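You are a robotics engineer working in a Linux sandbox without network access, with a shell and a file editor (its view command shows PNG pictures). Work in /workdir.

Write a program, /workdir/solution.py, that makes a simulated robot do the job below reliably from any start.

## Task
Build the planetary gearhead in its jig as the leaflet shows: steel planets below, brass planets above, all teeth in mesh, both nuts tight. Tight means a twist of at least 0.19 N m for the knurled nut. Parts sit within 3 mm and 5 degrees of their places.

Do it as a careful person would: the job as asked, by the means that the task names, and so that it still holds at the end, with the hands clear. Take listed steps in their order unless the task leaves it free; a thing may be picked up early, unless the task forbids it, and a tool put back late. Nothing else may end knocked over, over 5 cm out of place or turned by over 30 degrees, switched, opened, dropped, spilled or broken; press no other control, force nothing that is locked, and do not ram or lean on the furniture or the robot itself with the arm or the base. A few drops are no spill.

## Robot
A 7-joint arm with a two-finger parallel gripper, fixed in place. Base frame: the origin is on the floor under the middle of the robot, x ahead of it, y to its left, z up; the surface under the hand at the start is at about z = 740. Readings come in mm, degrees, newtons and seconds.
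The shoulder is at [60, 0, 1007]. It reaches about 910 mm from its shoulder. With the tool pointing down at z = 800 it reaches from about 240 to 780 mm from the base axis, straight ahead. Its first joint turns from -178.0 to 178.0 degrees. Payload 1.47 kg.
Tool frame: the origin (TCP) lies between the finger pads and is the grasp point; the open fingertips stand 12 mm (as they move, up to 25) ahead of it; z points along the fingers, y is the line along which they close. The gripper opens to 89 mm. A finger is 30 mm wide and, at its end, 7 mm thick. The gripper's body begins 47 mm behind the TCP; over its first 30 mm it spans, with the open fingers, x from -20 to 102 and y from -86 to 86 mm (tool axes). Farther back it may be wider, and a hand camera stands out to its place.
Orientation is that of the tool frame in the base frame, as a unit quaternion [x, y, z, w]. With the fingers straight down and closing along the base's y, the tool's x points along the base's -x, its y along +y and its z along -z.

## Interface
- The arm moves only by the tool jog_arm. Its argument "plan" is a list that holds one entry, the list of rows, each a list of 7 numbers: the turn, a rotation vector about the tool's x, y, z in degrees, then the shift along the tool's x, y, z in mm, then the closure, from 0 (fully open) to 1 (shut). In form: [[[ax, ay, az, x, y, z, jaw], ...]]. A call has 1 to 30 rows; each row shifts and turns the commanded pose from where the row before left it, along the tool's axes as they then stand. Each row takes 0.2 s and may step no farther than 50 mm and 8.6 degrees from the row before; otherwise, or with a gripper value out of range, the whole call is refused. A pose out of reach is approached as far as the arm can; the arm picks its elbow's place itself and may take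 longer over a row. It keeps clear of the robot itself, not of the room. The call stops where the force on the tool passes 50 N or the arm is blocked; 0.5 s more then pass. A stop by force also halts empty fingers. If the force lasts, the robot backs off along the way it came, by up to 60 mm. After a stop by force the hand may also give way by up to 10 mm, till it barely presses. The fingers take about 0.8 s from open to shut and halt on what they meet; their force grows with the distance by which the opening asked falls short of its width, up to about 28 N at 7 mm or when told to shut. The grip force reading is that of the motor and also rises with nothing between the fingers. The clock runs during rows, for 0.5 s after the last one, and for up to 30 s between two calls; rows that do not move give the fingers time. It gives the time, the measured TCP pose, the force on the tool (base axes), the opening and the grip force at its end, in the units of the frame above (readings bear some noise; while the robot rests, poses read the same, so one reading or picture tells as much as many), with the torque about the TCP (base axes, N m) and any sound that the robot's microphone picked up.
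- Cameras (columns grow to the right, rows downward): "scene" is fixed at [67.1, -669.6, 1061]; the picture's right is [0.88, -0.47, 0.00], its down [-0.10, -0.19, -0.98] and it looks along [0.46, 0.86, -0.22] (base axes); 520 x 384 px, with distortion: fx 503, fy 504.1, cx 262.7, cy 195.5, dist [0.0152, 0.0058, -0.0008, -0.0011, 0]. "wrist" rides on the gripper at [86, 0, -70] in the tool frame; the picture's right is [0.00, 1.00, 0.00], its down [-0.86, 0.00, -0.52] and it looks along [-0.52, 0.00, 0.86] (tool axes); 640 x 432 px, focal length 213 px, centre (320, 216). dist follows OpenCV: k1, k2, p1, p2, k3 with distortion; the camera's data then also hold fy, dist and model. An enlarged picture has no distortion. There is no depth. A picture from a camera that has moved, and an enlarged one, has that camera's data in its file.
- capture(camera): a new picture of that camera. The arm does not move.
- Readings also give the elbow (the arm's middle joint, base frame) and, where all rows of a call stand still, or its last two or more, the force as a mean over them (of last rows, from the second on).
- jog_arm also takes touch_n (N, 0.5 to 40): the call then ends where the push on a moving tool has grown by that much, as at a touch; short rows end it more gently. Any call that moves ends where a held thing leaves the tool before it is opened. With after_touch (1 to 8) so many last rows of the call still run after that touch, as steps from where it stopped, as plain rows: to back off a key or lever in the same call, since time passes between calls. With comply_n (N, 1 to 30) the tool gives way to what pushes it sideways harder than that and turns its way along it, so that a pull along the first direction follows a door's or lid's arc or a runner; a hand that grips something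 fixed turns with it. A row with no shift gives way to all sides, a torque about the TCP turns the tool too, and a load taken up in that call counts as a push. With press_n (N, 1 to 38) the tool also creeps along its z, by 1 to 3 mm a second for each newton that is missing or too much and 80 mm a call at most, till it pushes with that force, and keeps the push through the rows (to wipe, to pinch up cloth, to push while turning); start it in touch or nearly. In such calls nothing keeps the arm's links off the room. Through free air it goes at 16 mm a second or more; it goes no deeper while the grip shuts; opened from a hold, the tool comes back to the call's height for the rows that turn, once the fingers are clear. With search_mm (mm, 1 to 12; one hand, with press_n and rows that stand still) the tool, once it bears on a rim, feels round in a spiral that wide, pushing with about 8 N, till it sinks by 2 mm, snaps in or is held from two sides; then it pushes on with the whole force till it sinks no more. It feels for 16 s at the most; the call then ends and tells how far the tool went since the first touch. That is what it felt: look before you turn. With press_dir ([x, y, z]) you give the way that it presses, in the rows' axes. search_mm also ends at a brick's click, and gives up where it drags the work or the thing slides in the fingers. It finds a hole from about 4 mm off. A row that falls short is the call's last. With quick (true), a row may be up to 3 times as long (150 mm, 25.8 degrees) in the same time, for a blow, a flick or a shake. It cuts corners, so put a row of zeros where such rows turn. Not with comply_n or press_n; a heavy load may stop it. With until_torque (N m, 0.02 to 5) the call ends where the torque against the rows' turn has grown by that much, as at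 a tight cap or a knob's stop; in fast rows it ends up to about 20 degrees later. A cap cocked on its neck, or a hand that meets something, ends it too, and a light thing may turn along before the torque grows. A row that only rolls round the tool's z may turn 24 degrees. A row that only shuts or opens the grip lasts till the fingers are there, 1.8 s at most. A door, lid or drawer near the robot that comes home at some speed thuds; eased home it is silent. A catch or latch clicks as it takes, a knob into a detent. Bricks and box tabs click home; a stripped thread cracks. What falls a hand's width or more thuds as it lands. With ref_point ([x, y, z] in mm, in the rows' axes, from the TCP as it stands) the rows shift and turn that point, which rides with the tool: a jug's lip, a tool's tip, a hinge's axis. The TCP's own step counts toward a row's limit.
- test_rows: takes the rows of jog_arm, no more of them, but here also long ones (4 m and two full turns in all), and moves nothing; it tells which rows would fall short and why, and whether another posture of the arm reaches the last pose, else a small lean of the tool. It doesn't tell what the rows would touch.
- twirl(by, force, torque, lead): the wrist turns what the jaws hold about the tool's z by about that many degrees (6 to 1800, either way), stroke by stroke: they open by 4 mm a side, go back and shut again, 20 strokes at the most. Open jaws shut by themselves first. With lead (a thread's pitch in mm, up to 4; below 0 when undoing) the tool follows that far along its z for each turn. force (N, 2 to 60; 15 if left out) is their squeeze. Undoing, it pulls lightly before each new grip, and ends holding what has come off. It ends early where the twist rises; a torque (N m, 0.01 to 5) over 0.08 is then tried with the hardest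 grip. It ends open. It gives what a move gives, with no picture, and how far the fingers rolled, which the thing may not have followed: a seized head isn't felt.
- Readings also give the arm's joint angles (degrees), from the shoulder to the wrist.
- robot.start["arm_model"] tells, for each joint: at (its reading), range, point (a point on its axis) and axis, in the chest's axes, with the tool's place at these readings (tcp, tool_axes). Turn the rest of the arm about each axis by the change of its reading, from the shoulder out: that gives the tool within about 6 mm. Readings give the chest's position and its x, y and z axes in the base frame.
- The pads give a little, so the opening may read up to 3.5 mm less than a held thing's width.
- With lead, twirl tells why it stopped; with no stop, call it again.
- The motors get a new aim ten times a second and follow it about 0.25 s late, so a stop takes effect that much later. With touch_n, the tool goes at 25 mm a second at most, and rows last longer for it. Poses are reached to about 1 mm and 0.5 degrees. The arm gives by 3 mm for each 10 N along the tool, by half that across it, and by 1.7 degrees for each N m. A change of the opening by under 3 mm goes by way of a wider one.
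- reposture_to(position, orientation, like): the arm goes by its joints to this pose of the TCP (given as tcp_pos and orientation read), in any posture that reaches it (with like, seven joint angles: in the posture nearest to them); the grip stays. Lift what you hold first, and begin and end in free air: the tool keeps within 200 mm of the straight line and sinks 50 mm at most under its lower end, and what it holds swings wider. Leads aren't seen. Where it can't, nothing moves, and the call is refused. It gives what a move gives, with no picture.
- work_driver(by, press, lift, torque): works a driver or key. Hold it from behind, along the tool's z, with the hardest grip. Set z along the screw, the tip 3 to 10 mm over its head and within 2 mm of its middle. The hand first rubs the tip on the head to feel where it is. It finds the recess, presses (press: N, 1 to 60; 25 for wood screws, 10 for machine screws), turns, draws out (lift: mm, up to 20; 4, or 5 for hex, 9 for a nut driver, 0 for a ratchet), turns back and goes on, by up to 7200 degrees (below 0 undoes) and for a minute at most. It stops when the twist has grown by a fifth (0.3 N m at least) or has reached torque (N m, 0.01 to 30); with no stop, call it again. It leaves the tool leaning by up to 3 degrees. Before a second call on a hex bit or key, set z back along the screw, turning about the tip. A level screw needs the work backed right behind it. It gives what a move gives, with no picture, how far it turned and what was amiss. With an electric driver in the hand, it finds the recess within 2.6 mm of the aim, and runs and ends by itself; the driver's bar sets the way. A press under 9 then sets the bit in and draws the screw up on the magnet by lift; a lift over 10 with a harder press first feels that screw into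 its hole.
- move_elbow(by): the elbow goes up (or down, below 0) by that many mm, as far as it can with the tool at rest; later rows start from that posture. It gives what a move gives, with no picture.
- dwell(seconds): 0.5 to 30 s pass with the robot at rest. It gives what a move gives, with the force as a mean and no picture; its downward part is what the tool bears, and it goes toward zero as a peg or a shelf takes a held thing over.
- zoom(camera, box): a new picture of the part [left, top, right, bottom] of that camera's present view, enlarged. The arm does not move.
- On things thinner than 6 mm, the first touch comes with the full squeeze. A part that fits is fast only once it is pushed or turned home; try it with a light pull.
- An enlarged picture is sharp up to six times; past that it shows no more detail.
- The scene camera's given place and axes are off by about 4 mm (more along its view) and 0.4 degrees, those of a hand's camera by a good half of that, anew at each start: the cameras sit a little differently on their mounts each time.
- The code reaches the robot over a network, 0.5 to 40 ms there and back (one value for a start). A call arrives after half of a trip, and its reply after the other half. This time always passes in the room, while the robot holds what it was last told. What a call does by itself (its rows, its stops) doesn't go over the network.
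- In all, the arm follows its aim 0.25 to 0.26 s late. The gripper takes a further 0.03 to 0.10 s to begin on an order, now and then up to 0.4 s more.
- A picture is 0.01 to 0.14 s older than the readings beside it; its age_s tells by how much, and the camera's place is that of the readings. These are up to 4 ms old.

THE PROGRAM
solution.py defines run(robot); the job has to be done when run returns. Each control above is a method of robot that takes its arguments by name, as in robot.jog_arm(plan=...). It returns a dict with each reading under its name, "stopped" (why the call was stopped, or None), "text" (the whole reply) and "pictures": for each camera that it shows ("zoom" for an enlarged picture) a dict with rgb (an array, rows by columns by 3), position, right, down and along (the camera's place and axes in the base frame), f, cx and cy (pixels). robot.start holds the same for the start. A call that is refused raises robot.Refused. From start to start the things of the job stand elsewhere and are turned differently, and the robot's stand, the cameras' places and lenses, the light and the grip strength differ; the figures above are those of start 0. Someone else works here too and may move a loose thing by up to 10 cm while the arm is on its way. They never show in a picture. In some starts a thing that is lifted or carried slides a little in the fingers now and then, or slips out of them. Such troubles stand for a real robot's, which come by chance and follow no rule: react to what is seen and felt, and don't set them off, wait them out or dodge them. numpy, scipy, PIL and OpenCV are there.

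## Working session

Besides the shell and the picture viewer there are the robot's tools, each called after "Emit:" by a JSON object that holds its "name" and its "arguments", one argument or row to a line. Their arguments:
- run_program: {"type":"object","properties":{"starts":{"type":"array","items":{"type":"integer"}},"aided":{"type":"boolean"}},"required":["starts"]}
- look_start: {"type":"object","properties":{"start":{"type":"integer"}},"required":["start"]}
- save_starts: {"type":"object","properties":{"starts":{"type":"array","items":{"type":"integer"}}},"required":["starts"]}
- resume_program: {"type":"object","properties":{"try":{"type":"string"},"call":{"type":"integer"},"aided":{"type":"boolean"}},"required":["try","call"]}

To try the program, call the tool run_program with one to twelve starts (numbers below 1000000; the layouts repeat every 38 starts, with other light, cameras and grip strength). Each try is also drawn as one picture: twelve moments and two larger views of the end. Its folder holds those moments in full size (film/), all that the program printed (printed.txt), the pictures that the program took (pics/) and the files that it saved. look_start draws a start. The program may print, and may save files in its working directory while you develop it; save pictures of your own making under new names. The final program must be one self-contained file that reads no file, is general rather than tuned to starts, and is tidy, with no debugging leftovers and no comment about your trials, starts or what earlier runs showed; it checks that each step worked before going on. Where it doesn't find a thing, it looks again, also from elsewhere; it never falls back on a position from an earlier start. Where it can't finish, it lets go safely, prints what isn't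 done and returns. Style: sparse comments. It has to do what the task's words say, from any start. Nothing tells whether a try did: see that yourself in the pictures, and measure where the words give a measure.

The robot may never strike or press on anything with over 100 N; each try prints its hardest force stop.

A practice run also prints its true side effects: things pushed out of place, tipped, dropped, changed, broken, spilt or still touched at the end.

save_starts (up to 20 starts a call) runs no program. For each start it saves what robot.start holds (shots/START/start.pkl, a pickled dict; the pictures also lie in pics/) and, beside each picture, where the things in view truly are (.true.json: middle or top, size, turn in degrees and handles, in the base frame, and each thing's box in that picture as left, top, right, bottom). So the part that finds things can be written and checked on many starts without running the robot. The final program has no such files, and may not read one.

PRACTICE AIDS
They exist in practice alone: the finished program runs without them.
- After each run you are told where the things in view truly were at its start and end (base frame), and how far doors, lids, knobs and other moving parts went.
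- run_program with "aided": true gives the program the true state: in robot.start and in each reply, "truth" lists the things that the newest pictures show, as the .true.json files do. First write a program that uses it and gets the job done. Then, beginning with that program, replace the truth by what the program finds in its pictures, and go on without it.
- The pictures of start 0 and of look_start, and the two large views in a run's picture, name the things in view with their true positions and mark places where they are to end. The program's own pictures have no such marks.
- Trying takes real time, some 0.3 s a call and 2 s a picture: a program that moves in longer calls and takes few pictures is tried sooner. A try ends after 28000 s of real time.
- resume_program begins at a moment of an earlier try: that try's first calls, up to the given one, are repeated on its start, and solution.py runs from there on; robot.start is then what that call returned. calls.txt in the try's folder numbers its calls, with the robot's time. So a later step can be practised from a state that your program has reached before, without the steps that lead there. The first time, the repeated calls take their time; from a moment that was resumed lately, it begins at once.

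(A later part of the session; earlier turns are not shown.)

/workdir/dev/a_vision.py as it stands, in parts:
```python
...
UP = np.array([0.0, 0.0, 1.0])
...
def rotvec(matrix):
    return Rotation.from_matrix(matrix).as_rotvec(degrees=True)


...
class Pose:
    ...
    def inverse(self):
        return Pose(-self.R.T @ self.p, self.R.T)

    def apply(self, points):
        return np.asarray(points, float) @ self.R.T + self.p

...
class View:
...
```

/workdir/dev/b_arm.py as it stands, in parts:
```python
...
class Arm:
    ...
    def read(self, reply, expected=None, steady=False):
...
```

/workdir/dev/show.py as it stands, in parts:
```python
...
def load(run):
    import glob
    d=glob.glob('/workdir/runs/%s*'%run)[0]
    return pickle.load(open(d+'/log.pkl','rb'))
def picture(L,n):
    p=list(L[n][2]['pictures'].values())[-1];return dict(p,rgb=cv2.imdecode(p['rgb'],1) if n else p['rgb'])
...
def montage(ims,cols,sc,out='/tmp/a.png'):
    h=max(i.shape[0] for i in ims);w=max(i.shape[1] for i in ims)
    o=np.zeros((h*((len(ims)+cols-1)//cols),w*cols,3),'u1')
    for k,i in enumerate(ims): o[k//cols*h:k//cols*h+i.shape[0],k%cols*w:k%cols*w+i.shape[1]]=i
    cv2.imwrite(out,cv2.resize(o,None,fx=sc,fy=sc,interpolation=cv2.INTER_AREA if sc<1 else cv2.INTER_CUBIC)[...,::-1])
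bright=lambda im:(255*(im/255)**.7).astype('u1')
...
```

```bash
cd /workdir && grep '^\[' runs/010_start0/printed.txt | cut -c1-200 | head -170
```

```text
[17] jig [540.22  51.31 740.34] 90.03 [-0.81  1.17  0.24  0.06 -0.09 -0.02] 28 0.11
[17] plan housing 0.08 180 0 -180
[19] before housing [394.33 302.43 740.34] moved [ 0.33  0.43 -0.  ] [ 0.   -0.   -0.13] yaw -163.13 sup 0.44
[22] gripped housing None [ 0.27 -0.73  0.33] 59.8 [-0.58 -1.37  1.97] 27.7
[24] hand housing [394.57 303.93 755.41] moved [ 0.22  0.41 -0.03] [ 0.16 -0.22  0.  ] yaw -163.25 sup 0.44
[26] hand housing [542.23  51.47 786.75] moved [ 1.77  0.61 -0.15] [ 0.18 -0.41  0.15] yaw -89.73 sup 0.47
[28] above [-0.47 -0.03 -0.29] lean [-0.35  0.19  0.  ] 89.92
[29] insert housing stopped in row 9: the force on part at [ 0.35  0.19 -0.09] -0.01 [-1.6  0.2 -1.8] over base 25.91
[31] released 66.4 [ 0.05  0.22 -0.13]
[34] placed housing [540.56  51.77 766.75] moved [-0.01  0.26  0.51] [0.   0.   0.07] yaw -89.9 sup 0.61
[34] plan output 0.23 30 0 0
[36] before output [595.65   6.47 740.34] moved [-0.35  1.47  0.  ] [ 0.  -0.   0.3] yaw -39.7 sup 0.53
[41] gripped output None [ 0.35 -0.17 -0.05] 42.4 [-0.26 -0.31  0.23] 27.6
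[43] hand output [595.37   6.5  755.61] moved [-0.09  0.73  0.07] [-1.    0.14 -0.1 ] yaw -39.8 sup 0.52
[45] hand output [538.44  51.65 798.92] moved [-0.98 -0.34  0.08] [-0.27  0.26  0.14] yaw -65.79 sup 0.5
[47] above [-0.5  -0.34  0.27] lean [ 0.79 -1.19  0.  ] -35.89
[48] insert output stopped in row 18: the force o part at [-0.47 -0.5  -1.64] 0.11 [-0.3  1.  -0.3] over base -44.64
[50] released 48.9 [-0.12 -0.25  0.25]
[53] placed output [540.35  50.75 748.31] moved [ 0.26 -0.53 -1.81] [0.   0.   0.52] yaw -65.27 sup 0.47
[53] plan steel 0.16 285 3 -90
[55] before steel [704.74  68.76 740.34] moved [0.74 0.76 0.  ] [-0.    0.   -0.04] yaw 78.96 sup 0.55
[59] gripped steel None [0.05 0.15 0.46] 18.7 [0.09 0.18 0.15] 27.3
[61] hand steel [704.28  69.79 755.12] moved [-0.17  1.23 -0.02] [ 0.13 -0.43  0.06] yaw 79.02 sup 0.53
[63] hand steel [552.92  64.93 816.9 ] moved [ 1.49 -0.16 -0.01] [-0.18 -0.37 -0.19] yaw 130.6 sup 0.82
[66] above [0.58 0.44 0.08] lean [-0.19  0.21  0.  ] 55.54
[67] insert steel stopped in row 7: the force on part at [0.49 0.18 2.19] -0.25 [0.1 0.4 1. ] over base 7.94
[69] released 22.8 [-0.01  0.13 -0.03]
[72] placed steel [550.02  65.05 802.7 ] moved [-0.4   0.32  0.  ] [-0.   -0.    0.08] yaw 130.67 sup 0.92
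[73] carrier output [541.45  50.63 748.31] moved [ 1.09 -0.11  0.  ] [-0.    0.    0.28] yaw -64.99 sup 0.41
[73] planet off [-0.93  0.56  2.19] 0.4 theta 24.91
[73] plan steel 0.14 15 3 210
[75] before steel [703.36 -37.61 740.34] moved [0.36 1.39 0.  ] [-0.    0.    0.49] yaw 6.49 sup 0.66
[78] gripped steel None [ 0.44  0.11 -0.34] 18.7 [-0.07 -0.28  0.2 ] 28.1
[80] hand steel [703.22 -37.   755.02] moved [-0.04  0.7  -0.02] [-0.06  0.15 -0.07] yaw 6.42 sup 0.72
[82] hand steel [548.45  36.9  818.02] moved [ 0.92  0.19 -0.02] [ 0.31 -0.07  0.13] yaw 70.5 sup 0.87
[84] above [-0.43 -0.36  0.33] lean [-0.18 -0.05  0.  ] 85.06
[85] insert steel stopped in row 7: the force on part at [0.45 0.03 2.14] -0.1 [-0.8  0.   1.2] over base 7.95
[87] released 22.6 [-0.22  0.29  0.23]
[90] placed steel [548.85  35.78 802.7 ] moved [-0.03  0.25 -0.  ] [ 0.   -0.    0.04] yaw 70.22 sup 0.91
[91] carrier output [540.37  50.88 748.31] moved [-1.08  0.25  0.  ] [-0.    0.    0.21] yaw -64.78 sup 0.47
[91] planet off [1.45 0.01 2.14] 0.37 theta 25.12
[91] plan steel 0.21 15 6 120
[93] before steel [732.45 149.16 740.34] moved [0.45 1.16 0.  ] [0.   0.   0.52] yaw -14.48 sup 0.59
[96] gripped steel None [-0.05 -0.5  -0.54] 18.7 [0.46 0.07 0.52] 28.9
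[98] hand steel [732.37 149.92 755.54] moved [ 0.01  0.71 -0.01] [ 0.1   0.41 -0.  ] yaw -14.48 sup 0.6
[100] hand steel [524.03  54.08 817.65] moved [-0.29  0.28 -0.01] [0.39 0.31 0.08] yaw -19.9 sup 0.48
[101] above [-0.47 -0.01 -0.08] lean [-0.42 -0.71  0.  ] -4.93
[102] insert steel stopped in row 7: the force on part at [ 0.46 -0.13  2.53] 0.25 [-0.6 -0.4  0.5] over base 8.24
[104] released 22.8 [0.06 0.26 0.2 ]
[107] placed steel [524.7   52.09 803.  ] moved [ 0.74 -0.16 -0.  ] [ 0.   -0.   -0.07] yaw -19.97 sup 0.94
[108] carrier output [541.19  50.72 748.31] moved [ 0.82 -0.16 -0.  ] [ 0.    0.   -0.06] yaw -64.84 sup 0.42
[108] planet off [ 0.38 -0.14  2.53] 0.05 theta 25.06
[108] plan ring 0.4 -24 0 180
[110] before ring [629.3  121.03 740.34] moved [ 0.3   1.03 -0.  ] [ 0.   -0.   -0.27] yaw 80.73 sup 0.76
[115] gripped ring None [ 0.6  -0.93  0.53] 59.8 [ 0.06 -0.33  0.16] 27.9
[117] hand ring [628.92 121.   755.45] moved [ 0.42 -0.64 -0.09] [ 0.25 -0.03 -0.19] yaw 80.54 sup 0.72
[119] hand ring [540.95  51.98 865.55] moved [ 0.02 -0.15  0.  ] [-0.06 -0.21  0.13] yaw 90.38 sup 0.72
[120] above [0.46 0.38 0.1 ] lean [-0.19  0.01  0.  ] 65.66
[121] insert ring stopped in row 26: the force o part at [-0.    0.12 -0.5 ] -0.23 [-0.8 -0.5 -2.3] over base -0.5
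[123] released 66.8 [-0.26 -0.12 -0.49]
[126] placed ring [540.98  52.04 793.75] moved [ 0.43  0.16 -0.5 ] [-0.    0.   -0.16] yaw 89.7 sup 0.6
[126] plan middle 0.19 285 0 -240
[128] before middle [ 598.17 -117.95  740.34] moved [-0.83  1.05  0.  ] [-0.   -0.   -0.08] yaw 71.92 sup 0.6
[132] gripped middle None [0.23 0.35 0.45] 42.4 [-0.27  0.12  0.05] 27.5
[134] hand middle [ 597.45 -116.86  755.2 ] moved [-0.12  0.89  0.06] [-1.34 -0.41  0.51] yaw 72.43 sup 0.54
[136] hand middle [540.03  52.17 819.76] moved [-0.75  0.4   0.03] [0.23 0.44 0.1 ] yaw 40.37 sup 0.48
[139] above [ 0.76 -0.52 -0.61] lean [ 1.03 -0.6   0.  ] -35.02
[140] insert middle stopped in row 5: the force on part at [ 1.11 -0.04 10.49] 0.02 [-0.8  0.4  0. ] over base 19.49
[142] released 48.7 [-0.35 -0.19  0.03]
[145] placed middle [540.71  53.47 814.3 ] moved [-0.94  1.76  0.06] [-0.    0.   -0.36] yaw 40.0 sup 0.33
[145] plan brass 0.14 315 3 -240
[147] before brass [ 562.57 -107.53  740.34] moved [0.57 1.47 0.  ] [0.  0.  0.3] yaw 31.3 sup 0.47
[150] gripped brass None [0.54 0.32 0.56] 18.6 [ 0.06 -0.1   0.2 ] 28.0
[152] hand brass [ 562.69 -106.11  754.82] moved [ 0.32  1.52 -0.02] [0.03 0.2  0.09] yaw 31.39 sup 0.52
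[154] hand brass [545.38  36.64 850.41] moved [ 1.51  1.47 -0.03] [0.54 0.12 0.14] yaw 130.17 sup 0.86
[157] above [-0.41 -0.41 -0.42] lean [-0.22 -0.24  0.  ] 84.89
[158] insert brass stopped in row 6: the force on part at [ 1.87 -1.33  6.68] -0.19 [-0.2  0.6 -0.4] over base 46.61
[160] released 23.1 [-0.03  0.03 -0.02]
[163] placed brass [545.25  35.23 841.36] moved [-0.11 -0.31 -0.  ] [0.   0.   0.38] yaw 130.47 sup 0.26
[164] carrier middle [540.94  52.52 814.3 ] moved [ 0.23 -0.95 -0.  ] [-0.   -0.   -0.01] yaw 39.99 sup 0.37
[164] planet off [ 1.53 -0.7   6.68] 0.16 theta 129.9
[164] plan brass 0.31 15 0 30
[166] before brass [ 704.11 -130.53  740.34] moved [0.11 1.47 0.  ] [ 0.    0.   -0.43] yaw -23.43 sup 0.57
[169] gripped brass None [ 0.09 -0.17  0.66] 18.7 [0.03 0.07 0.07] 27.4
[171] hand brass [ 703.92 -129.64  754.83] moved [-0.4   1.3  -0.01] [0.34 0.56 0.23] yaw -23.21 sup 0.64
[173] hand brass [554.21  62.55 850.7 ] moved [ 1.7   0.17 -0.02] [ 0.21 -0.78 -0.37] yaw 39.72 sup 0.78
[174] above [ 0.47 -0.   -0.42] lean [ 0.35  0.37 -0.  ] 55.44
[175] insert brass  part at [ 0.38 -0.03 -3.92] -0.07 [-0.4 -0.2 -0.4] over base 36.14
[177] released 22.7 [-0.07 -0.09 -0.05]
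[180] placed brass [553.09  63.03 830.9 ] moved [-0.97 -0.21 -0.  ] [ 0.  -0.  -2.6] yaw 37.64 sup 0.62
[181] carrier middle [541.86  52.91 814.3 ] moved [ 0.92  0.39 -0.  ] [-0.    0.   -0.39] yaw 39.61 sup 0.33
[181] planet off [-1.58 -0.54 -3.92] -3.44 theta 129.51
[181] plan brass 0.28 105 6 240
[183] before brass [ 677.39 -175.95  740.34] moved [0.39 1.05 0.  ] [0.  0.  0.3] yaw -110.7 sup 0.61
[186] gripped brass None [-0.22 -0.44 -0.34] 18.6 [ 0.16 -0.06  0.18] 28.4
[188] hand brass [ 677.62 -175.01  756.02] moved [ 0.03  0.74 -0.02] [ 0.07  0.67 -0.04] yaw -110.74 sup 0.6
[190] hand brass [525.12  59.43 848.58] moved [-0.33  0.02 -0.02] [0.03 0.   0.06] yaw -108.85 sup 0.45
[191] above [0.43 0.04 0.27] lean [ 0.04 -0.56  0.  ] -3.67
[192] insert brass stopped in row 7: the force on part at [ 0.74 -0.3   0.87] -0.05 [ 0.4 -0.1  0.1] over base 40.72
[194] released 22.8 [0.06 0.15 0.26]
[197] placed brass [528.6   59.95 835.48] moved [1.88 1.53 0.  ] [0.   0.   1.17] yaw -107.8 sup 0.21
[198] carrier middle [540.79  53.78 814.3 ] moved [-1.07  0.87  0.  ] [-0.   -0.    0.12] yaw 39.73 sup 0.31
[198] planet off [3.7  0.4  0.87] 1.35 theta 129.63
[198] plan ring 0.06 0 0 180
[200] before ring [387.78  18.89 740.34] moved [0.78 1.89 0.  ] [ 0.   -0.    0.42] yaw -74.58 sup 0.68
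[203] gripped ring None [-0.38  0.12  0.22] 60.2 [-0.38 -0.06  0.29] 28.0
[205] hand ring [388.12  19.55 755.86] moved [0.14 0.26 0.02] [-0.   -0.09 -0.29] yaw -74.72 sup 0.65
[207] hand ring [541.43  53.13 867.38] moved [ 0.8   2.35 -0.18] [ 0.28 -0.13  0.1 ] yaw 90.27 sup 0.71
[208] above [ 0.02 -0.14 -0.09] lean [-0.3  -0.14  0.  ] 90.32
[209] insert ring stopped in row 15: the force o part at [ 0.48 -0.23 16.6 ] 0.01 [ 0.8 -0.4 -1. ] over base 38.1
[211] released 66.7 [ 0.14 -0.14  0.01]
[214] placed ring [540.82  51.98 832.9 ] moved [-0.2   0.46  0.04] [-0.    0.   -0.23] yaw 89.88 sup 0.58
[214] plan sun 10.7 105 0 90
[216] before sun [397.24 120.27 740.34] moved [1.24 1.27 0.  ] [-0.   -0.   -0.31] yaw -95.31 sup 0.4
[219] gripped sun None [-0.24 -0.87 -0.36] 12.4 [ 0.23 -0.28  0.04] 28.0
[221] hand sun [395.65 120.49 755.52] moved [-2.19  0.12 -0.02] [ 0.27 -0.48 -3.19] yaw -98.62 sup 0.27
[223] hand sun [537.52  49.85 841.91] moved [-1.08  0.29 -0.03] [-0.22  0.77  2.53] yaw 176.01 sup 0.34
[226] above [ 0.01 -0.64 -0.43] lean [ 0.49 -0.68  0.  ] -80.83
[227] insert sun stopped in row 5: the force on part at [ 0.78 -0.3  10.47] -0.04 [-0.1 -0.3  1.8] over base 39.87
[229] released 17.4 [-0.05  0.    0.04]
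[232] placed sun [541.61  52.47 834.63] moved [0.3  1.03 0.  ] [ 0.   -0.   -0.83] yaw 172.74 sup 0.14
[232] plan cover 1.1 0 0 180
[234] before cover [ 452.66 -148.46  740.34] moved [ 0.66  1.54 -0.  ] [-0.   -0.   -0.41] yaw -49.41 sup 0.62
[237] gripped cover None [ 0.24 -0.24 -0.17] 60.1 [-0.23 -0.05  0.15] 27.8
[239] hand cover [ 453.12 -147.6   755.52] moved [ 1.09  0.74 -0.02] [-0.2  -0.36  0.16] yaw -49.25 sup 0.59
[241] hand cover [542.45  53.1  867.84] moved [ 1.82  1.95 -0.27] [-0.05 -0.04  0.18] yaw 90.36 sup 0.63
[242] above [ 0.36 -0.2   0.49] lean [-0.06 -0.15  0.  ] 89.92
[243] insert cover stopped in row 5: the force on part at [ 1.63 -0.71 22.79] 0.18 [-0.4  0.6  0.5] over base 65.79
[245] released 66.0 [-0.01 -0.09  0.24]
[248] placed cover [540.62  52.93 859.11] moved [-1.54  1.9  -1.43] [-0.   0.   0.1] yaw 90.38 sup 0.45
[248] plan nut 0.45 300 0 -270
[250] before nut [670.09 -83.08 740.34] moved [ 0.09  0.92 -0.  ] [ -0.     0.   -18.12] yaw 29.88 sup 0.57
[254] gripped nut None [ 0.11 -0.12  0.47] 24.9 [ 0.21 -0.47  0.29] 28.2
[256] hand nut [670.46 -81.94 754.84] moved [ 0.66  0.74 -0.  ] [ -0.03  -0.06 -11.89] yaw 17.98 sup 0.63
[258] hand nut [538.68  13.94 867.65] moved [-0.46  0.43 -0.  ] [ 0.11 -0.08 -0.37] yaw 0.08 sup 0.72
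[259] above [-0.01  0.04 -0.2 ] lean [ 0.03  0.19 -0.  ] -47.8
[260] insert nut stopped in row 2: the force on part at [ 0.02 -0.41  4.4 ] -0.02 [ 0.1 -0.5 -0.6] over base 71.38
[262] t: 361.5
[264] released 34.8 [-0.06  0.03  0.07]
[265] plan nut 0.45 195 0 -30
[267] before nut [ 543.1  -205.91  740.34] moved [0.1  1.09 0.  ] [ 0.   -0.   -3.07] yaw 130.93 sup 0.57
[272] gripped nut None [ 0.5   0.11 -0.13] 24.8 [-0.19  0.1   0.14] 28.2
[274] hand nut [ 543.21 -204.    755.54] moved [ 0.13  1.87 -0.  ] [-0.15 -0.03  6.83] yaw 137.76 sup 0.67
[276] hand nut [540.24  92.94 867.85] moved [1.76 1.31 0.  ] [ 0.05 -0.17  3.51] yaw -116.44 sup 0.89
[279] above [0.04 0.08 0.17] lean [ 0.13  0.24 -0.  ] 64.58
[280] insert nut stopped in row 4: the force on part at [ 0.32 -0.03  2.57] -0.01 [-0.8  0.3  0.3] over base 69.59
[282] t: 423.4
[284] released 35.0 [-0.13 -0.08 -0.06]
```

```bash
cd /workdir && cat > /tmp/d.py <<'E'
import sys
exec(open('/workdir/dev/show.py').read().split("if __name__")[0])
np.set_printoptions(precision=2,suppress=True,linewidth=220)
L,F=load(sys.argv[1])
TP=lambda o:Pose(o['tcp_pos'],Rotation.from_quat(o['orientation']).as_matrix())
cam=TP(L[0][2]).inverse()*View(L[0][2]['pictures']['wrist'],np.zeros(6)).told
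print(cam.p,cam.R)
for f in F:
    if f[0]!='hand': continue
    n=f[2];p=picture(L,n);v=View(p,np.zeros(6));T=v.told*cam.inverse();M=TP(L[n-1][2])
    h=T.inverse()*Pose(f[5],f[6])
    print(n,f[1],'tool diff',M.R.T@(T.p-M.p),rotvec(M.R.T@T.R),'held',h.apply(UP*{'housing':28,'output':52,'middle':20}.get(f[1],12)),p.get('age_s'),L[n-1][2]['finger_gap'])
E
python3 /tmp/d.py 010; python3 dev/show.py 010 5 0.62 hand
```

```text
[ 85.3   0.9 -69.8] [[ 0.   -0.86 -0.52]
 [ 1.   -0.    0.  ]
 [-0.   -0.52  0.86]]
24 housing tool diff [ 0.97 -2.03 -0.13] [ 0.14  0.07 -0.02] held [-0.84  0.97 10.32] 0.036 59.8
26 housing tool diff [ 1.63 -0.45 -0.07] [ 0.07  0.11 -0.06] held [-1.    0.94 10.41] 0.028 59.8
43 output tool diff [ 0.49 -2.66 -0.17] [ 0.17 -0.11 -0.03] held [-1.21  0.96 17.66] 0.045 42.4
45 output tool diff [-0.02 -2.21 -0.3 ] [ 0.11 -0.14 -0.02] held [-1.23  1.   17.7 ] 0.048 42.4
61 steel tool diff [ 0.85 -2.19 -0.07] [ 0.21 -0.07  0.02] held [ 1.86  1.09 18.05] 0.035 18.7
63 steel tool diff [ 1.48 -0.97 -0.13] [0.15 0.12 0.01] held [ 1.87  1.09 18.12] 0.016 18.7
80 steel tool diff [ 1.   -1.74  0.2 ] [0.23 0.03 0.05] held [ 1.81  1.04 16.97] 0.033 18.7
82 steel tool diff [ 1.31 -0.86  0.13] [ 0.2   0.02 -0.03] held [ 1.7   1.05 17.07] 0.029 18.7
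98 steel tool diff [ 0.69 -2.17 -0.23] [ 0.09 -0.02  0.03] held [ 5.49  1.05 17.2 ] 0.043 18.7
100 steel tool diff [ 0.52 -2.35 -0.29] [ 0.19 -0.01  0.03] held [ 5.41  1.08 17.27] 0.036 18.7
117 ring tool diff [ 1.52 -1.23  0.04] [ 0.23  0.05 -0.01] held [-1.44  0.96 15.4 ] 0.016 59.8
119 ring tool diff [ 1.5  -1.2  -0.08] [ 0.13  0.08 -0.01] held [-1.57  0.94 15.52] 0.015 59.8
134 middle tool diff [ 0.59 -2.02 -0.21] [ 0.14 -0.03  0.09] held [-1.09  1.01 19.21] 0.026 42.4
136 middle tool diff [ 0.17 -1.99 -0.34] [ 0.15 -0.05 -0.03] held [-1.34  1.06 19.32] 0.026 42.4
152 brass tool diff [ 0.29 -2.16 -0.06] [ 0.13 -0.1   0.05] held [ 2.23  1.06 18.14] 0.02 18.6
154 brass tool diff [ 1.43 -0.76  0.25] [ 0.11  0.15 -0.02] held [ 2.51  1.06 17.88] 0.025 18.6
171 brass tool diff [ 0.65 -2.31 -0.09] [ 0.1  -0.03 -0.01] held [-1.24  1.09 18.26] 0.047 18.7
173 brass tool diff [ 1.49 -1.1   0.1 ] [0.14 0.09 0.02] held [-1.13  1.08 18.1 ] 0.025 18.7
188 brass tool diff [ 0.96 -2.12  0.03] [ 0.15  0.01 -0.  ] held [ 5.35  1.03 17.13] 0.025 18.6
190 brass tool diff [ 0.69 -2.15  0.03] [ 0.13 -0.02  0.12] held [ 5.3   1.05 17.15] 0.048 18.6
205 ring tool diff [-0.76 -1.49 -0.23] [0.2  0.   0.09] held [ 0.76  0.98 15.26] 0.033 60.2
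207 ring tool diff [ 1.53 -0.7  -0.  ] [0.13 0.1  0.02] held [ 0.73  0.95 15.23] 0.038 60.2
221 sun tool diff [ 0.56 -2.   -0.19] [ 0.21 -0.03 -0.02] held [-2.54  0.9  30.76] 0.015 12.4
223 sun tool diff [-0.33 -1.65  0.02] [ 0.06 -0.09 -0.  ] held [-2.13  1.3  30.58] 0.029 12.4
239 cover tool diff [-0.29 -2.2  -0.26] [ 0.21 -0.05  0.04] held [-0.01  0.98 10.94] 0.016 60.1
241 cover tool diff [ 1.63 -0.43  0.08] [0.13 0.02 0.04] held [ 0.02  1.   10.87] 0.042 60.1
256 nut tool diff [ 0.38 -2.08 -0.25] [ 0.09 -0.06  0.05] held [-0.28  1.08 22.61] 0.032 24.9
258 nut tool diff [-0.1  -1.97 -0.35] [ 0.16 -0.17  0.05] held [-0.38  1.07 22.71] 0.021 24.9
274 nut tool diff [-0.16 -2.23 -0.64] [ 0.24 -0.07 -0.04] held [-1.22  1.08 22.39] 0.021 24.8
276 nut tool diff [ 1.2  -1.15 -0.23] [ 0.15  0.1  -0.03] held [-0.8   1.08 21.98] 0.02 24.8
30
```

View /tmp/a.png

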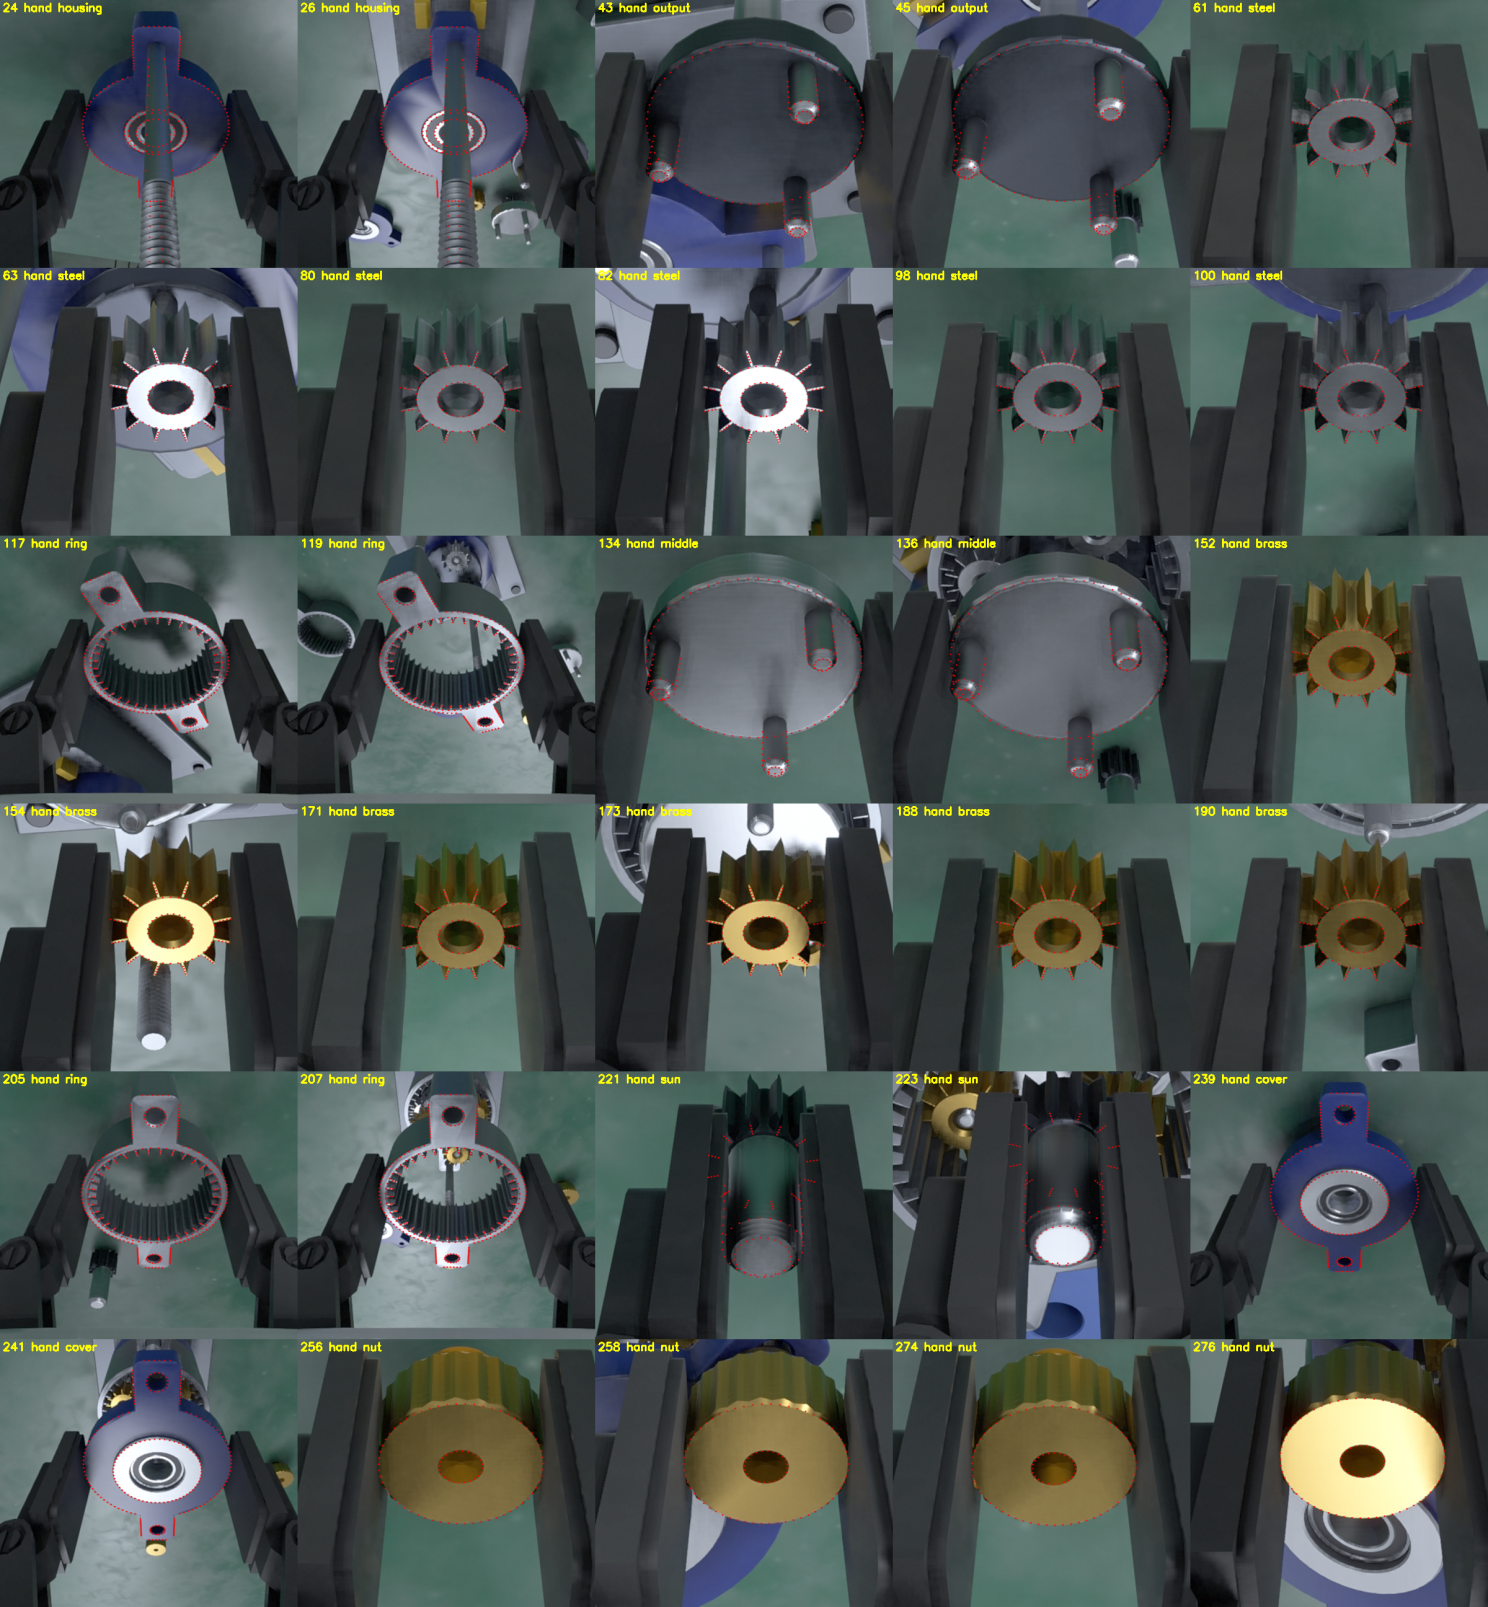

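```bash
cd /workdir && cat > /tmp/d.py <<'E'
import sys
exec(open('/workdir/dev/show.py').read().split("if __name__")[0])
np.set_printoptions(precision=2,suppress=True,linewidth=220)
L,F=load(sys.argv[1])
TP=lambda o:Pose(o['tcp_pos'],Rotation.from_quat(o['orientation']).as_matrix())
a=np.radians(31.0)
Rc=np.array([[0,1,0],[-np.cos(a),0,-np.sin(a)],[-np.sin(a),0,np.cos(a)]]).T
for n in range(1,len(L)):
    if L[n][0]!='zoom' or L[n][1]['camera']!='wrist' or L[n-1][0]=='zoom': continue
    p=picture(L,n);v=View(p,np.zeros(6));M=TP(L[n-1][2])
    d=v.told.p-M.apply([86,0,-70]);r=rotvec(v.told.R@(M.R@Rc).T)
    T=v.told.R@Rc.T
    d2=v.told.p-(M.p+T@[86,0,-70])
    if n%2==0: print(n,M.p,'h%.0f'%Pose(M.p,M.R@np.diag([1,-1,-1])).yaw,'d',d,'d2',d2,'r',r,'tool r',M.R.T@r,'joints',L[n-1][2]['joint angles'][0])
E
python3 /tmp/d.py 010; python3 - <<'E'
import pickle,numpy as np
from scipy.spatial.transform import Rotation
np.set_printoptions(precision=2,suppress=True,linewidth=220)
for s in range(12):
    st=pickle.load(open('/workdir/shots/%d/start.pkl'%s,'rb'));p=st['pictures']['wrist'];R=Rotation.from_quat(st['orientation']).as_matrix()
    print(s,st['tcp_pos'],st['orientation'],R.T@(p['position']-np.array(st['tcp_pos'])),R.T@p['right'],np.round(R.T@p['along'],4).tolist(),p['f'],p['cx'],p['cy'],st['chest position'])
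E
```

```text
24 [394.7 302.8 793.6] h17 d [-0.11  1.01  0.03] d2 [-0.2   0.98  0.15] r [0.02 0.09 0.04] tool r [ 0.05 -0.08 -0.04] joints 23.6
26 [541.6  50.7 825.1] h90 d [0.44 0.8  0.02] d2 [0.59 0.75 0.09] r [-0.04 -0.02  0.08] tool r [-0.02 -0.04 -0.08] joints -1.6
34 [539.2 -27.7 894.7] h90 d [0.3  0.6  0.26] d2 [0.26 0.54 0.33] r [-0.05  0.01 -0.02] tool r [ 0.01 -0.05  0.02] joints -7.6
36 [597.2   2.9 837.7] h-10 d [0.44 1.2  0.19] d2 [0.24 1.31 0.45] r [0.12 0.16 0.02] tool r [ 0.09 -0.18 -0.02] joints 2.9
72 [503.8  -5.3 912.9] h56 d [ 0.24  0.79 -0.1 ] d2 [0.12 0.72 0.06] r [-0.07  0.08 -0.02] tool r [ 0.02 -0.1   0.02] joints -7.5
80 [700.9 -38.7 784.2] h21 d [ 0.07  0.54 -0.37] d2 [-0.15  0.69 -0.19] r [ 0.09  0.16 -0.03] tool r [ 0.14 -0.12  0.03] joints -4.8
82 [548.   33.7 847.2] h85 d [ 0.29  0.57 -0.29] d2 [ 0.22  0.42 -0.1 ] r [-0.12  0.12  0.05] tool r [ 0.11 -0.13 -0.05] joints -9.4
90 [543.1 -42.7 914. ] h85 d [ 0.19  0.62 -0.1 ] d2 [ 0.22  0.59 -0.06] r [-0.02  0.07  0.08] tool r [ 0.07 -0.02 -0.08] joints -14.8
98 [726.3 148.6 784.5] h1 d [ 0.    1.12 -0.  ] d2 [-0.21  1.13  0.26] r [ 0.    0.17 -0.  ] tool r [ 0.   -0.17  0.  ] joints 11.2
100 [518.   53.3 846.6] h-5 d [-0.07  1.19  0.07] d2 [-0.25  1.34  0.31] r [ 0.11  0.15 -0.01] tool r [ 0.1  -0.16  0.01] joints 6.6
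110 [629.7 120.4 790.4] h57 d [0.   0.88 0.  ] d2 [-0.05  0.8   0.11] r [-0.05  0.06  0.02] tool r [ 0.02 -0.07 -0.02] joints 7.8
126 [506.8 -19.4 918.2] h66 d [ 0.34  0.62 -0.31] d2 [ 0.28  0.56 -0.2 ] r [-0.04  0.07  0.02] tool r [ 0.04 -0.07 -0.02] joints -4.1
128 [ 600.5 -123.   804.3] h-3 d [ 0.26  1.11 -0.07] d2 [0.05 1.18 0.2 ] r [0.09 0.17 0.02] tool r [ 0.08 -0.18 -0.02] joints -6.3
134 [ 597.8 -117.4  794.2] h-3 d [-0.04  0.82 -0.04] d2 [-0.25  1.    0.23] r [ 0.05  0.17 -0.07] tool r [ 0.05 -0.18  0.07] joints -5.6
136 [540.7  50.2 858.7] h-35 d [0.16 1.05 0.09] d2 [-0.04  1.18  0.39] r [0.16 0.13 0.05] tool r [ 0.06 -0.2  -0.05] joints 8.8
152 [ 560.  -106.6  784.9] h-14 d [-0.04  1.06 -0.29] d2 [-0.31  1.23  0.07] r [ 0.1   0.23 -0.03] tool r [ 0.04 -0.24  0.03] joints -2.5
154 [544.8  32.4 880.5] h85 d [ 0.29  0.53 -0.23] d2 [ 0.33  0.52 -0.22] r [-0.    0.02  0.04] tool r [ 0.02 -0.   -0.04] joints 1.0
166 [ 701.7 -132.9  784.3] h-8 d [0.23 1.12 0.03] d2 [0.04 1.28 0.3 ] r [0.17 0.15 0.03] tool r [ 0.15 -0.18 -0.03] joints -3.2
180 [508.5  -2.8 943.5] h55 d [ 0.02  0.45 -0.24] d2 [-0.18  0.46 -0.11] r [-0.03  0.12 -0.04] tool r [ 0.08 -0.09  0.04] joints 2.1
188 [ 671.4 -175.6  785.2] h-5 d [ 0.35  1.02 -0.22] d2 [ 0.18  1.07 -0.01] r [0.07 0.13 0.02] tool r [ 0.06 -0.14 -0.02] joints -7.5
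190 [518.9  58.7 877.7] h-4 d [ 0.07  0.91 -0.26] d2 [-0.12  1.12 -0.01] r [ 0.05  0.16 -0.1 ] tool r [ 0.04 -0.16  0.1 ] joints 12.7
200 [387.8  18.7 790.2] h-75 d [0.14 1.35 0.1 ] d2 [0.04 1.55 0.38] r [0.18 0.03 0.05] tool r [ 0.02 -0.18 -0.05] joints 1.2
214 [542.3 -29.5 953.8] h90 d [0.59 0.6  0.02] d2 [0.53 0.46 0.2 ] r [-0.12  0.01 -0.03] tool r [ 0.01 -0.12  0.03] joints 6.2
216 [396.1 118.2 810. ] h10 d [ 0.34  0.99 -0.14] d2 [0.15 0.96 0.09] r [0.03 0.16 0.05] tool r [ 0.06 -0.15 -0.05] joints 10.9
232 [528.2 130.2 958.6] h-81 d [0.51 1.54 0.19] d2 [0.37 1.77 0.5 ] r [ 0.19  0.12 -0.01] tool r [-0.09 -0.2   0.01] joints 5.8
234 [ 456.4 -147.9  782.5] h-49 d [ 0.22  1.17 -0.06] d2 [0.08 1.33 0.21] r [0.13 0.12 0.  ] tool r [-0.   -0.17 -0.  ] joints -10.5
248 [539.6 -31.2 971.4] h90 d [ 0.48  0.7  -0.28] d2 [ 0.46  0.6  -0.15] r [-0.08 -0.03 -0.04] tool r [-0.03 -0.08  0.04] joints -1.2
250 [673.1 -82.7 795.4] h-12 d [ 0.13  1.19 -0.  ] d2 [-0.    1.28  0.18] r [0.14 0.1  0.05] tool r [ 0.11 -0.12 -0.05] joints 2.2
256 [669.9 -82.8 789.2] h-30 d [ 0.29  0.99 -0.03] d2 [0.09 1.15 0.28] r [ 0.1   0.18 -0.03] tool r [ 0.   -0.21  0.03] joints 4.7
258 [538.2  12.7 902. ] h-48 d [ 0.2   0.99 -0.09] d2 [0.03 1.35 0.38] r [ 0.28  0.16 -0.02] tool r [ 0.07 -0.31  0.03] joints 18.8
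274 [ 543.6 -205.7  789.3] h-34 d [-0.02  1.34  0.32] d2 [-0.19  1.57  0.65] r [0.25 0.1  0.06] tool r [ 0.15 -0.22 -0.06] joints -7.3
276 [540.2  92.3 901.6] h68 d [0.04 0.4  0.17] d2 [0.02 0.34 0.25] r [-0.03  0.07  0.05] tool r [ 0.06 -0.05 -0.05] joints 9.4
0 [395.3, 197.7, 1053.6] [0.0, 1.0, 0.0, 0.0] [ 85.3   0.9 -69.8] [ 0.  1. -0.] [-0.5173, 0.0015, 0.8559] 212.9 320.0 216.0 [-0.0, -0.1, 1007.0]
1 [377.4, 267.7, 1083.9] [0.0, 1.0, 0.0, 0.0] [ 86.    0.9 -70.1] [-0.  1. -0.] [-0.5177, -0.0001, 0.8555] 212.9 320.0 216.0 [0.1, -0.2, 1007.1]
2 [457.5, 68.9, 1020.7] [0.0, 1.0, 0.0, 0.0] [ 84.7   0.2 -69.7] [-0.  1.  0.] [-0.5166, -0.0005, 0.8563] 212.9 320.0 216.0 [0.0, 0.0, 1007.1]
3 [478.6, -100.7, 1032.7] [0.0, 1.0, 0.0, 0.0] [ 85.7  -1.4 -70. ] [0. 1. 0.] [-0.5186, 0.0003, 0.855] 212.9 320.0 216.0 [-0.0, -0.0, 1007.0]
4 [388.9, -47.9, 1075.7] [0.0, 1.0, 0.0, 0.0] [ 84.9   0.9 -69.9] [ 0.  1. -0.] [-0.5158, 0.0013, 0.8567] 212.9 320.0 216.0 [0.0, 0.1, 1007.0]
5 [452.5, 283.7, 1033.9] [0.0, 1.0, 0.0, 0.0] [ 86.6   0.7 -70.1] [0. 1. 0.] [-0.5175, -0.0004, 0.8557] 212.9 320.0 216.0 [0.0, -0.1, 1006.8]
6 [399.8, -248.8, 1060.5] [-0.001, 1.0, 0.0, 0.0] [ 85.1   -0.63 -70.1 ] [ 0.  1. -0.] [-0.5162, 0.001, 0.8564] 212.9 320.0 216.0 [0.1, 0.1, 1007.1]
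7 [388.7, -51.0, 1085.5] [0.0, 1.0, 0.0, 0.0] [ 85.8   0.8 -69.9] [ 0.  1. -0.] [-0.516, 0.0008, 0.8566] 212.9 320.0 216.0 [-0.1, 0.1, 1007.0]
8 [262.1, 259.1, 1000.9] [0.0, 1.0, 0.0, 0.0] [ 85.6  -1.2 -69.9] [-0.  1.  0.] [-0.5182, -0.0006, 0.8552] 212.9 320.0 216.0 [-0.0, -0.0, 1007.0]
9 [412.3, 339.4, 1020.0] [0.0, 1.0, 0.0, 0.0] [ 84.8   0.6 -70.1] [ 0.  1. -0.] [-0.5177, 0.0003, 0.8556] 212.9 320.0 216.0 [0.1, -0.0, 1007.0]
10 [232.2, 335.1, 1087.6] [0.0, 1.0, 0.0, 0.0] [ 86.4   1.1 -69.7] [ 0.  1. -0.] [-0.5164, 0.0018, 0.8564] 212.9 320.0 216.0 [0.1, -0.1, 1007.0]
11 [456.0, -79.2, 997.8] [0.0, 1.0, 0.0, 0.0] [ 87.    0.5 -69.9] [-0.  1. -0.] [-0.5182, 0.0001, 0.8553] 212.9 320.0 216.0 [-0.2, 0.0, 1007.0]
```

```bash
cd /workdir && python3 dev/show.py 010 4 0.8 53 108 126 145 164 198 214 232 248 141 228 244
```

```text
12
```

View /tmp/a.png

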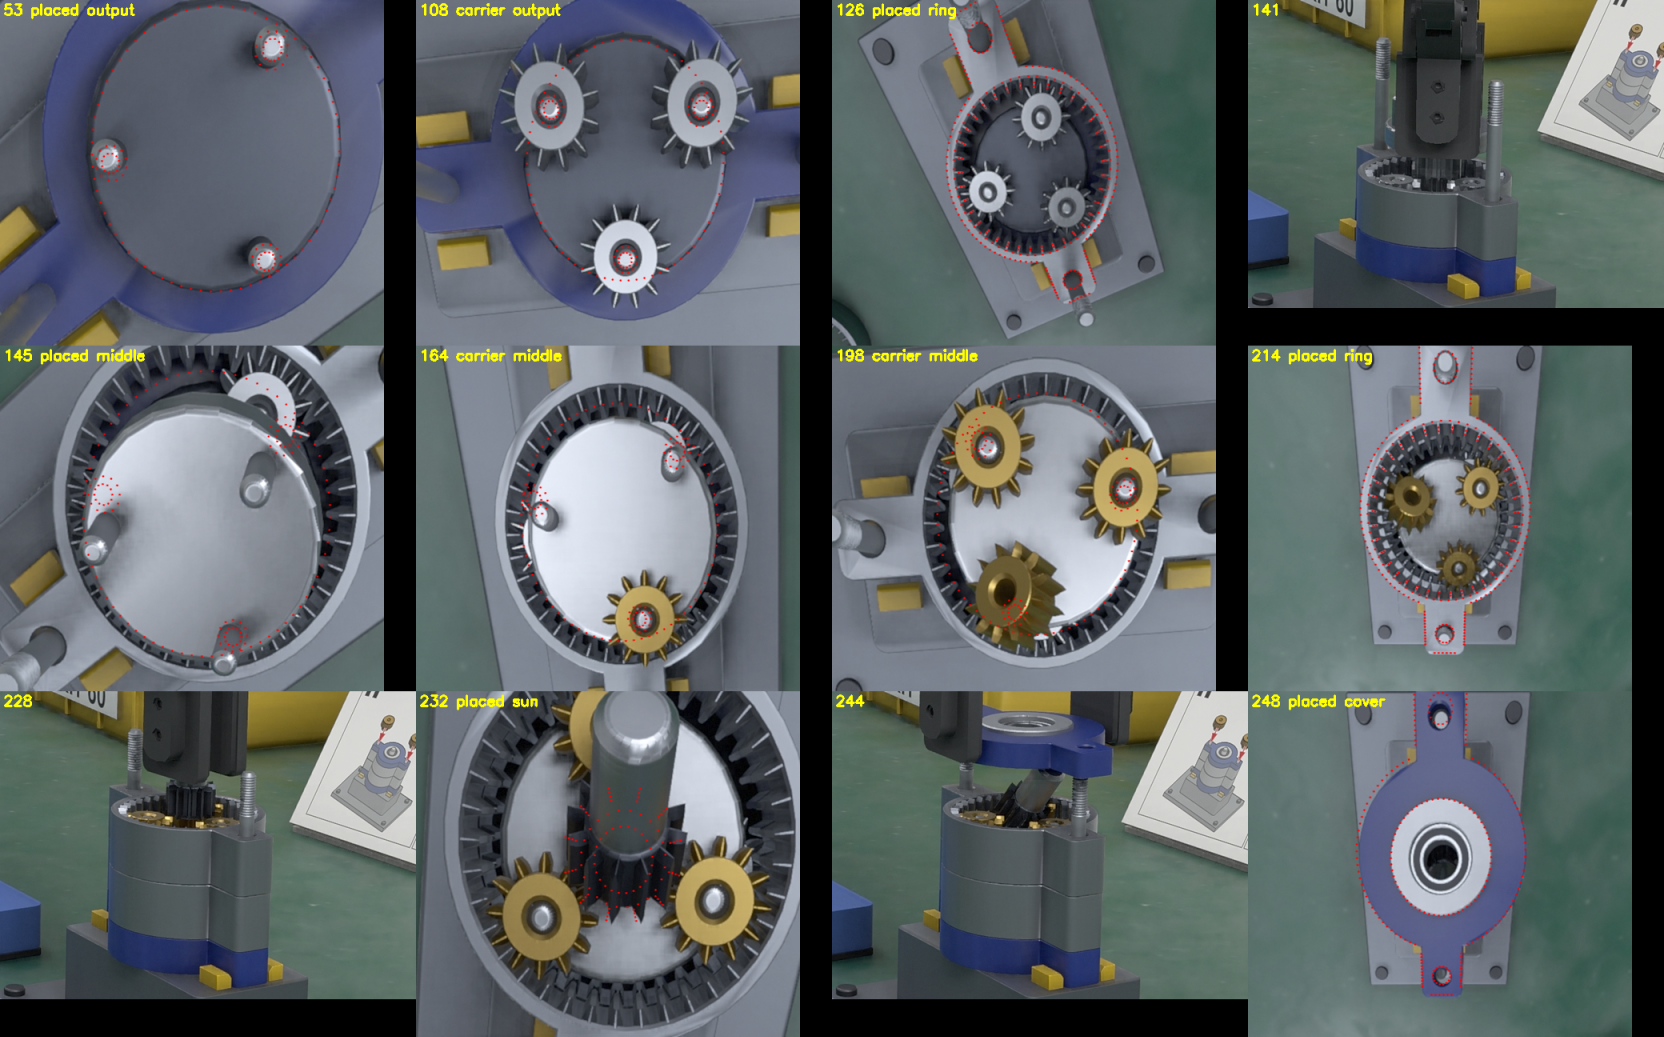

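```bash
cd /workdir && cat > /tmp/g.py <<'E'
exec(open('/workdir/dev/show.py').read().split("if __name__")[0])
L,F=load('010')
ims=[]
for n,box in ((141,(150,130,330,270)),(228,(150,60,330,200))):
    p=picture(L,n);im=bright(bright(p['rgb']))[box[1]:box[3],box[0]:box[2]];ims.append(cv2.resize(im,(810,630),interpolation=cv2.INTER_CUBIC))
p=picture(L,126);ims.append(cv2.resize(bright(p['rgb'])[70:330,150:484],(810,630),interpolation=cv2.INTER_CUBIC))
p=picture(L,232);ims.append(cv2.resize(bright(p['rgb'])[:,40:595],(810,630),interpolation=cv2.INTER_CUBIC))
montage(ims,2,1)
E
python3 /tmp/g.py
```

```text
(no output)
```

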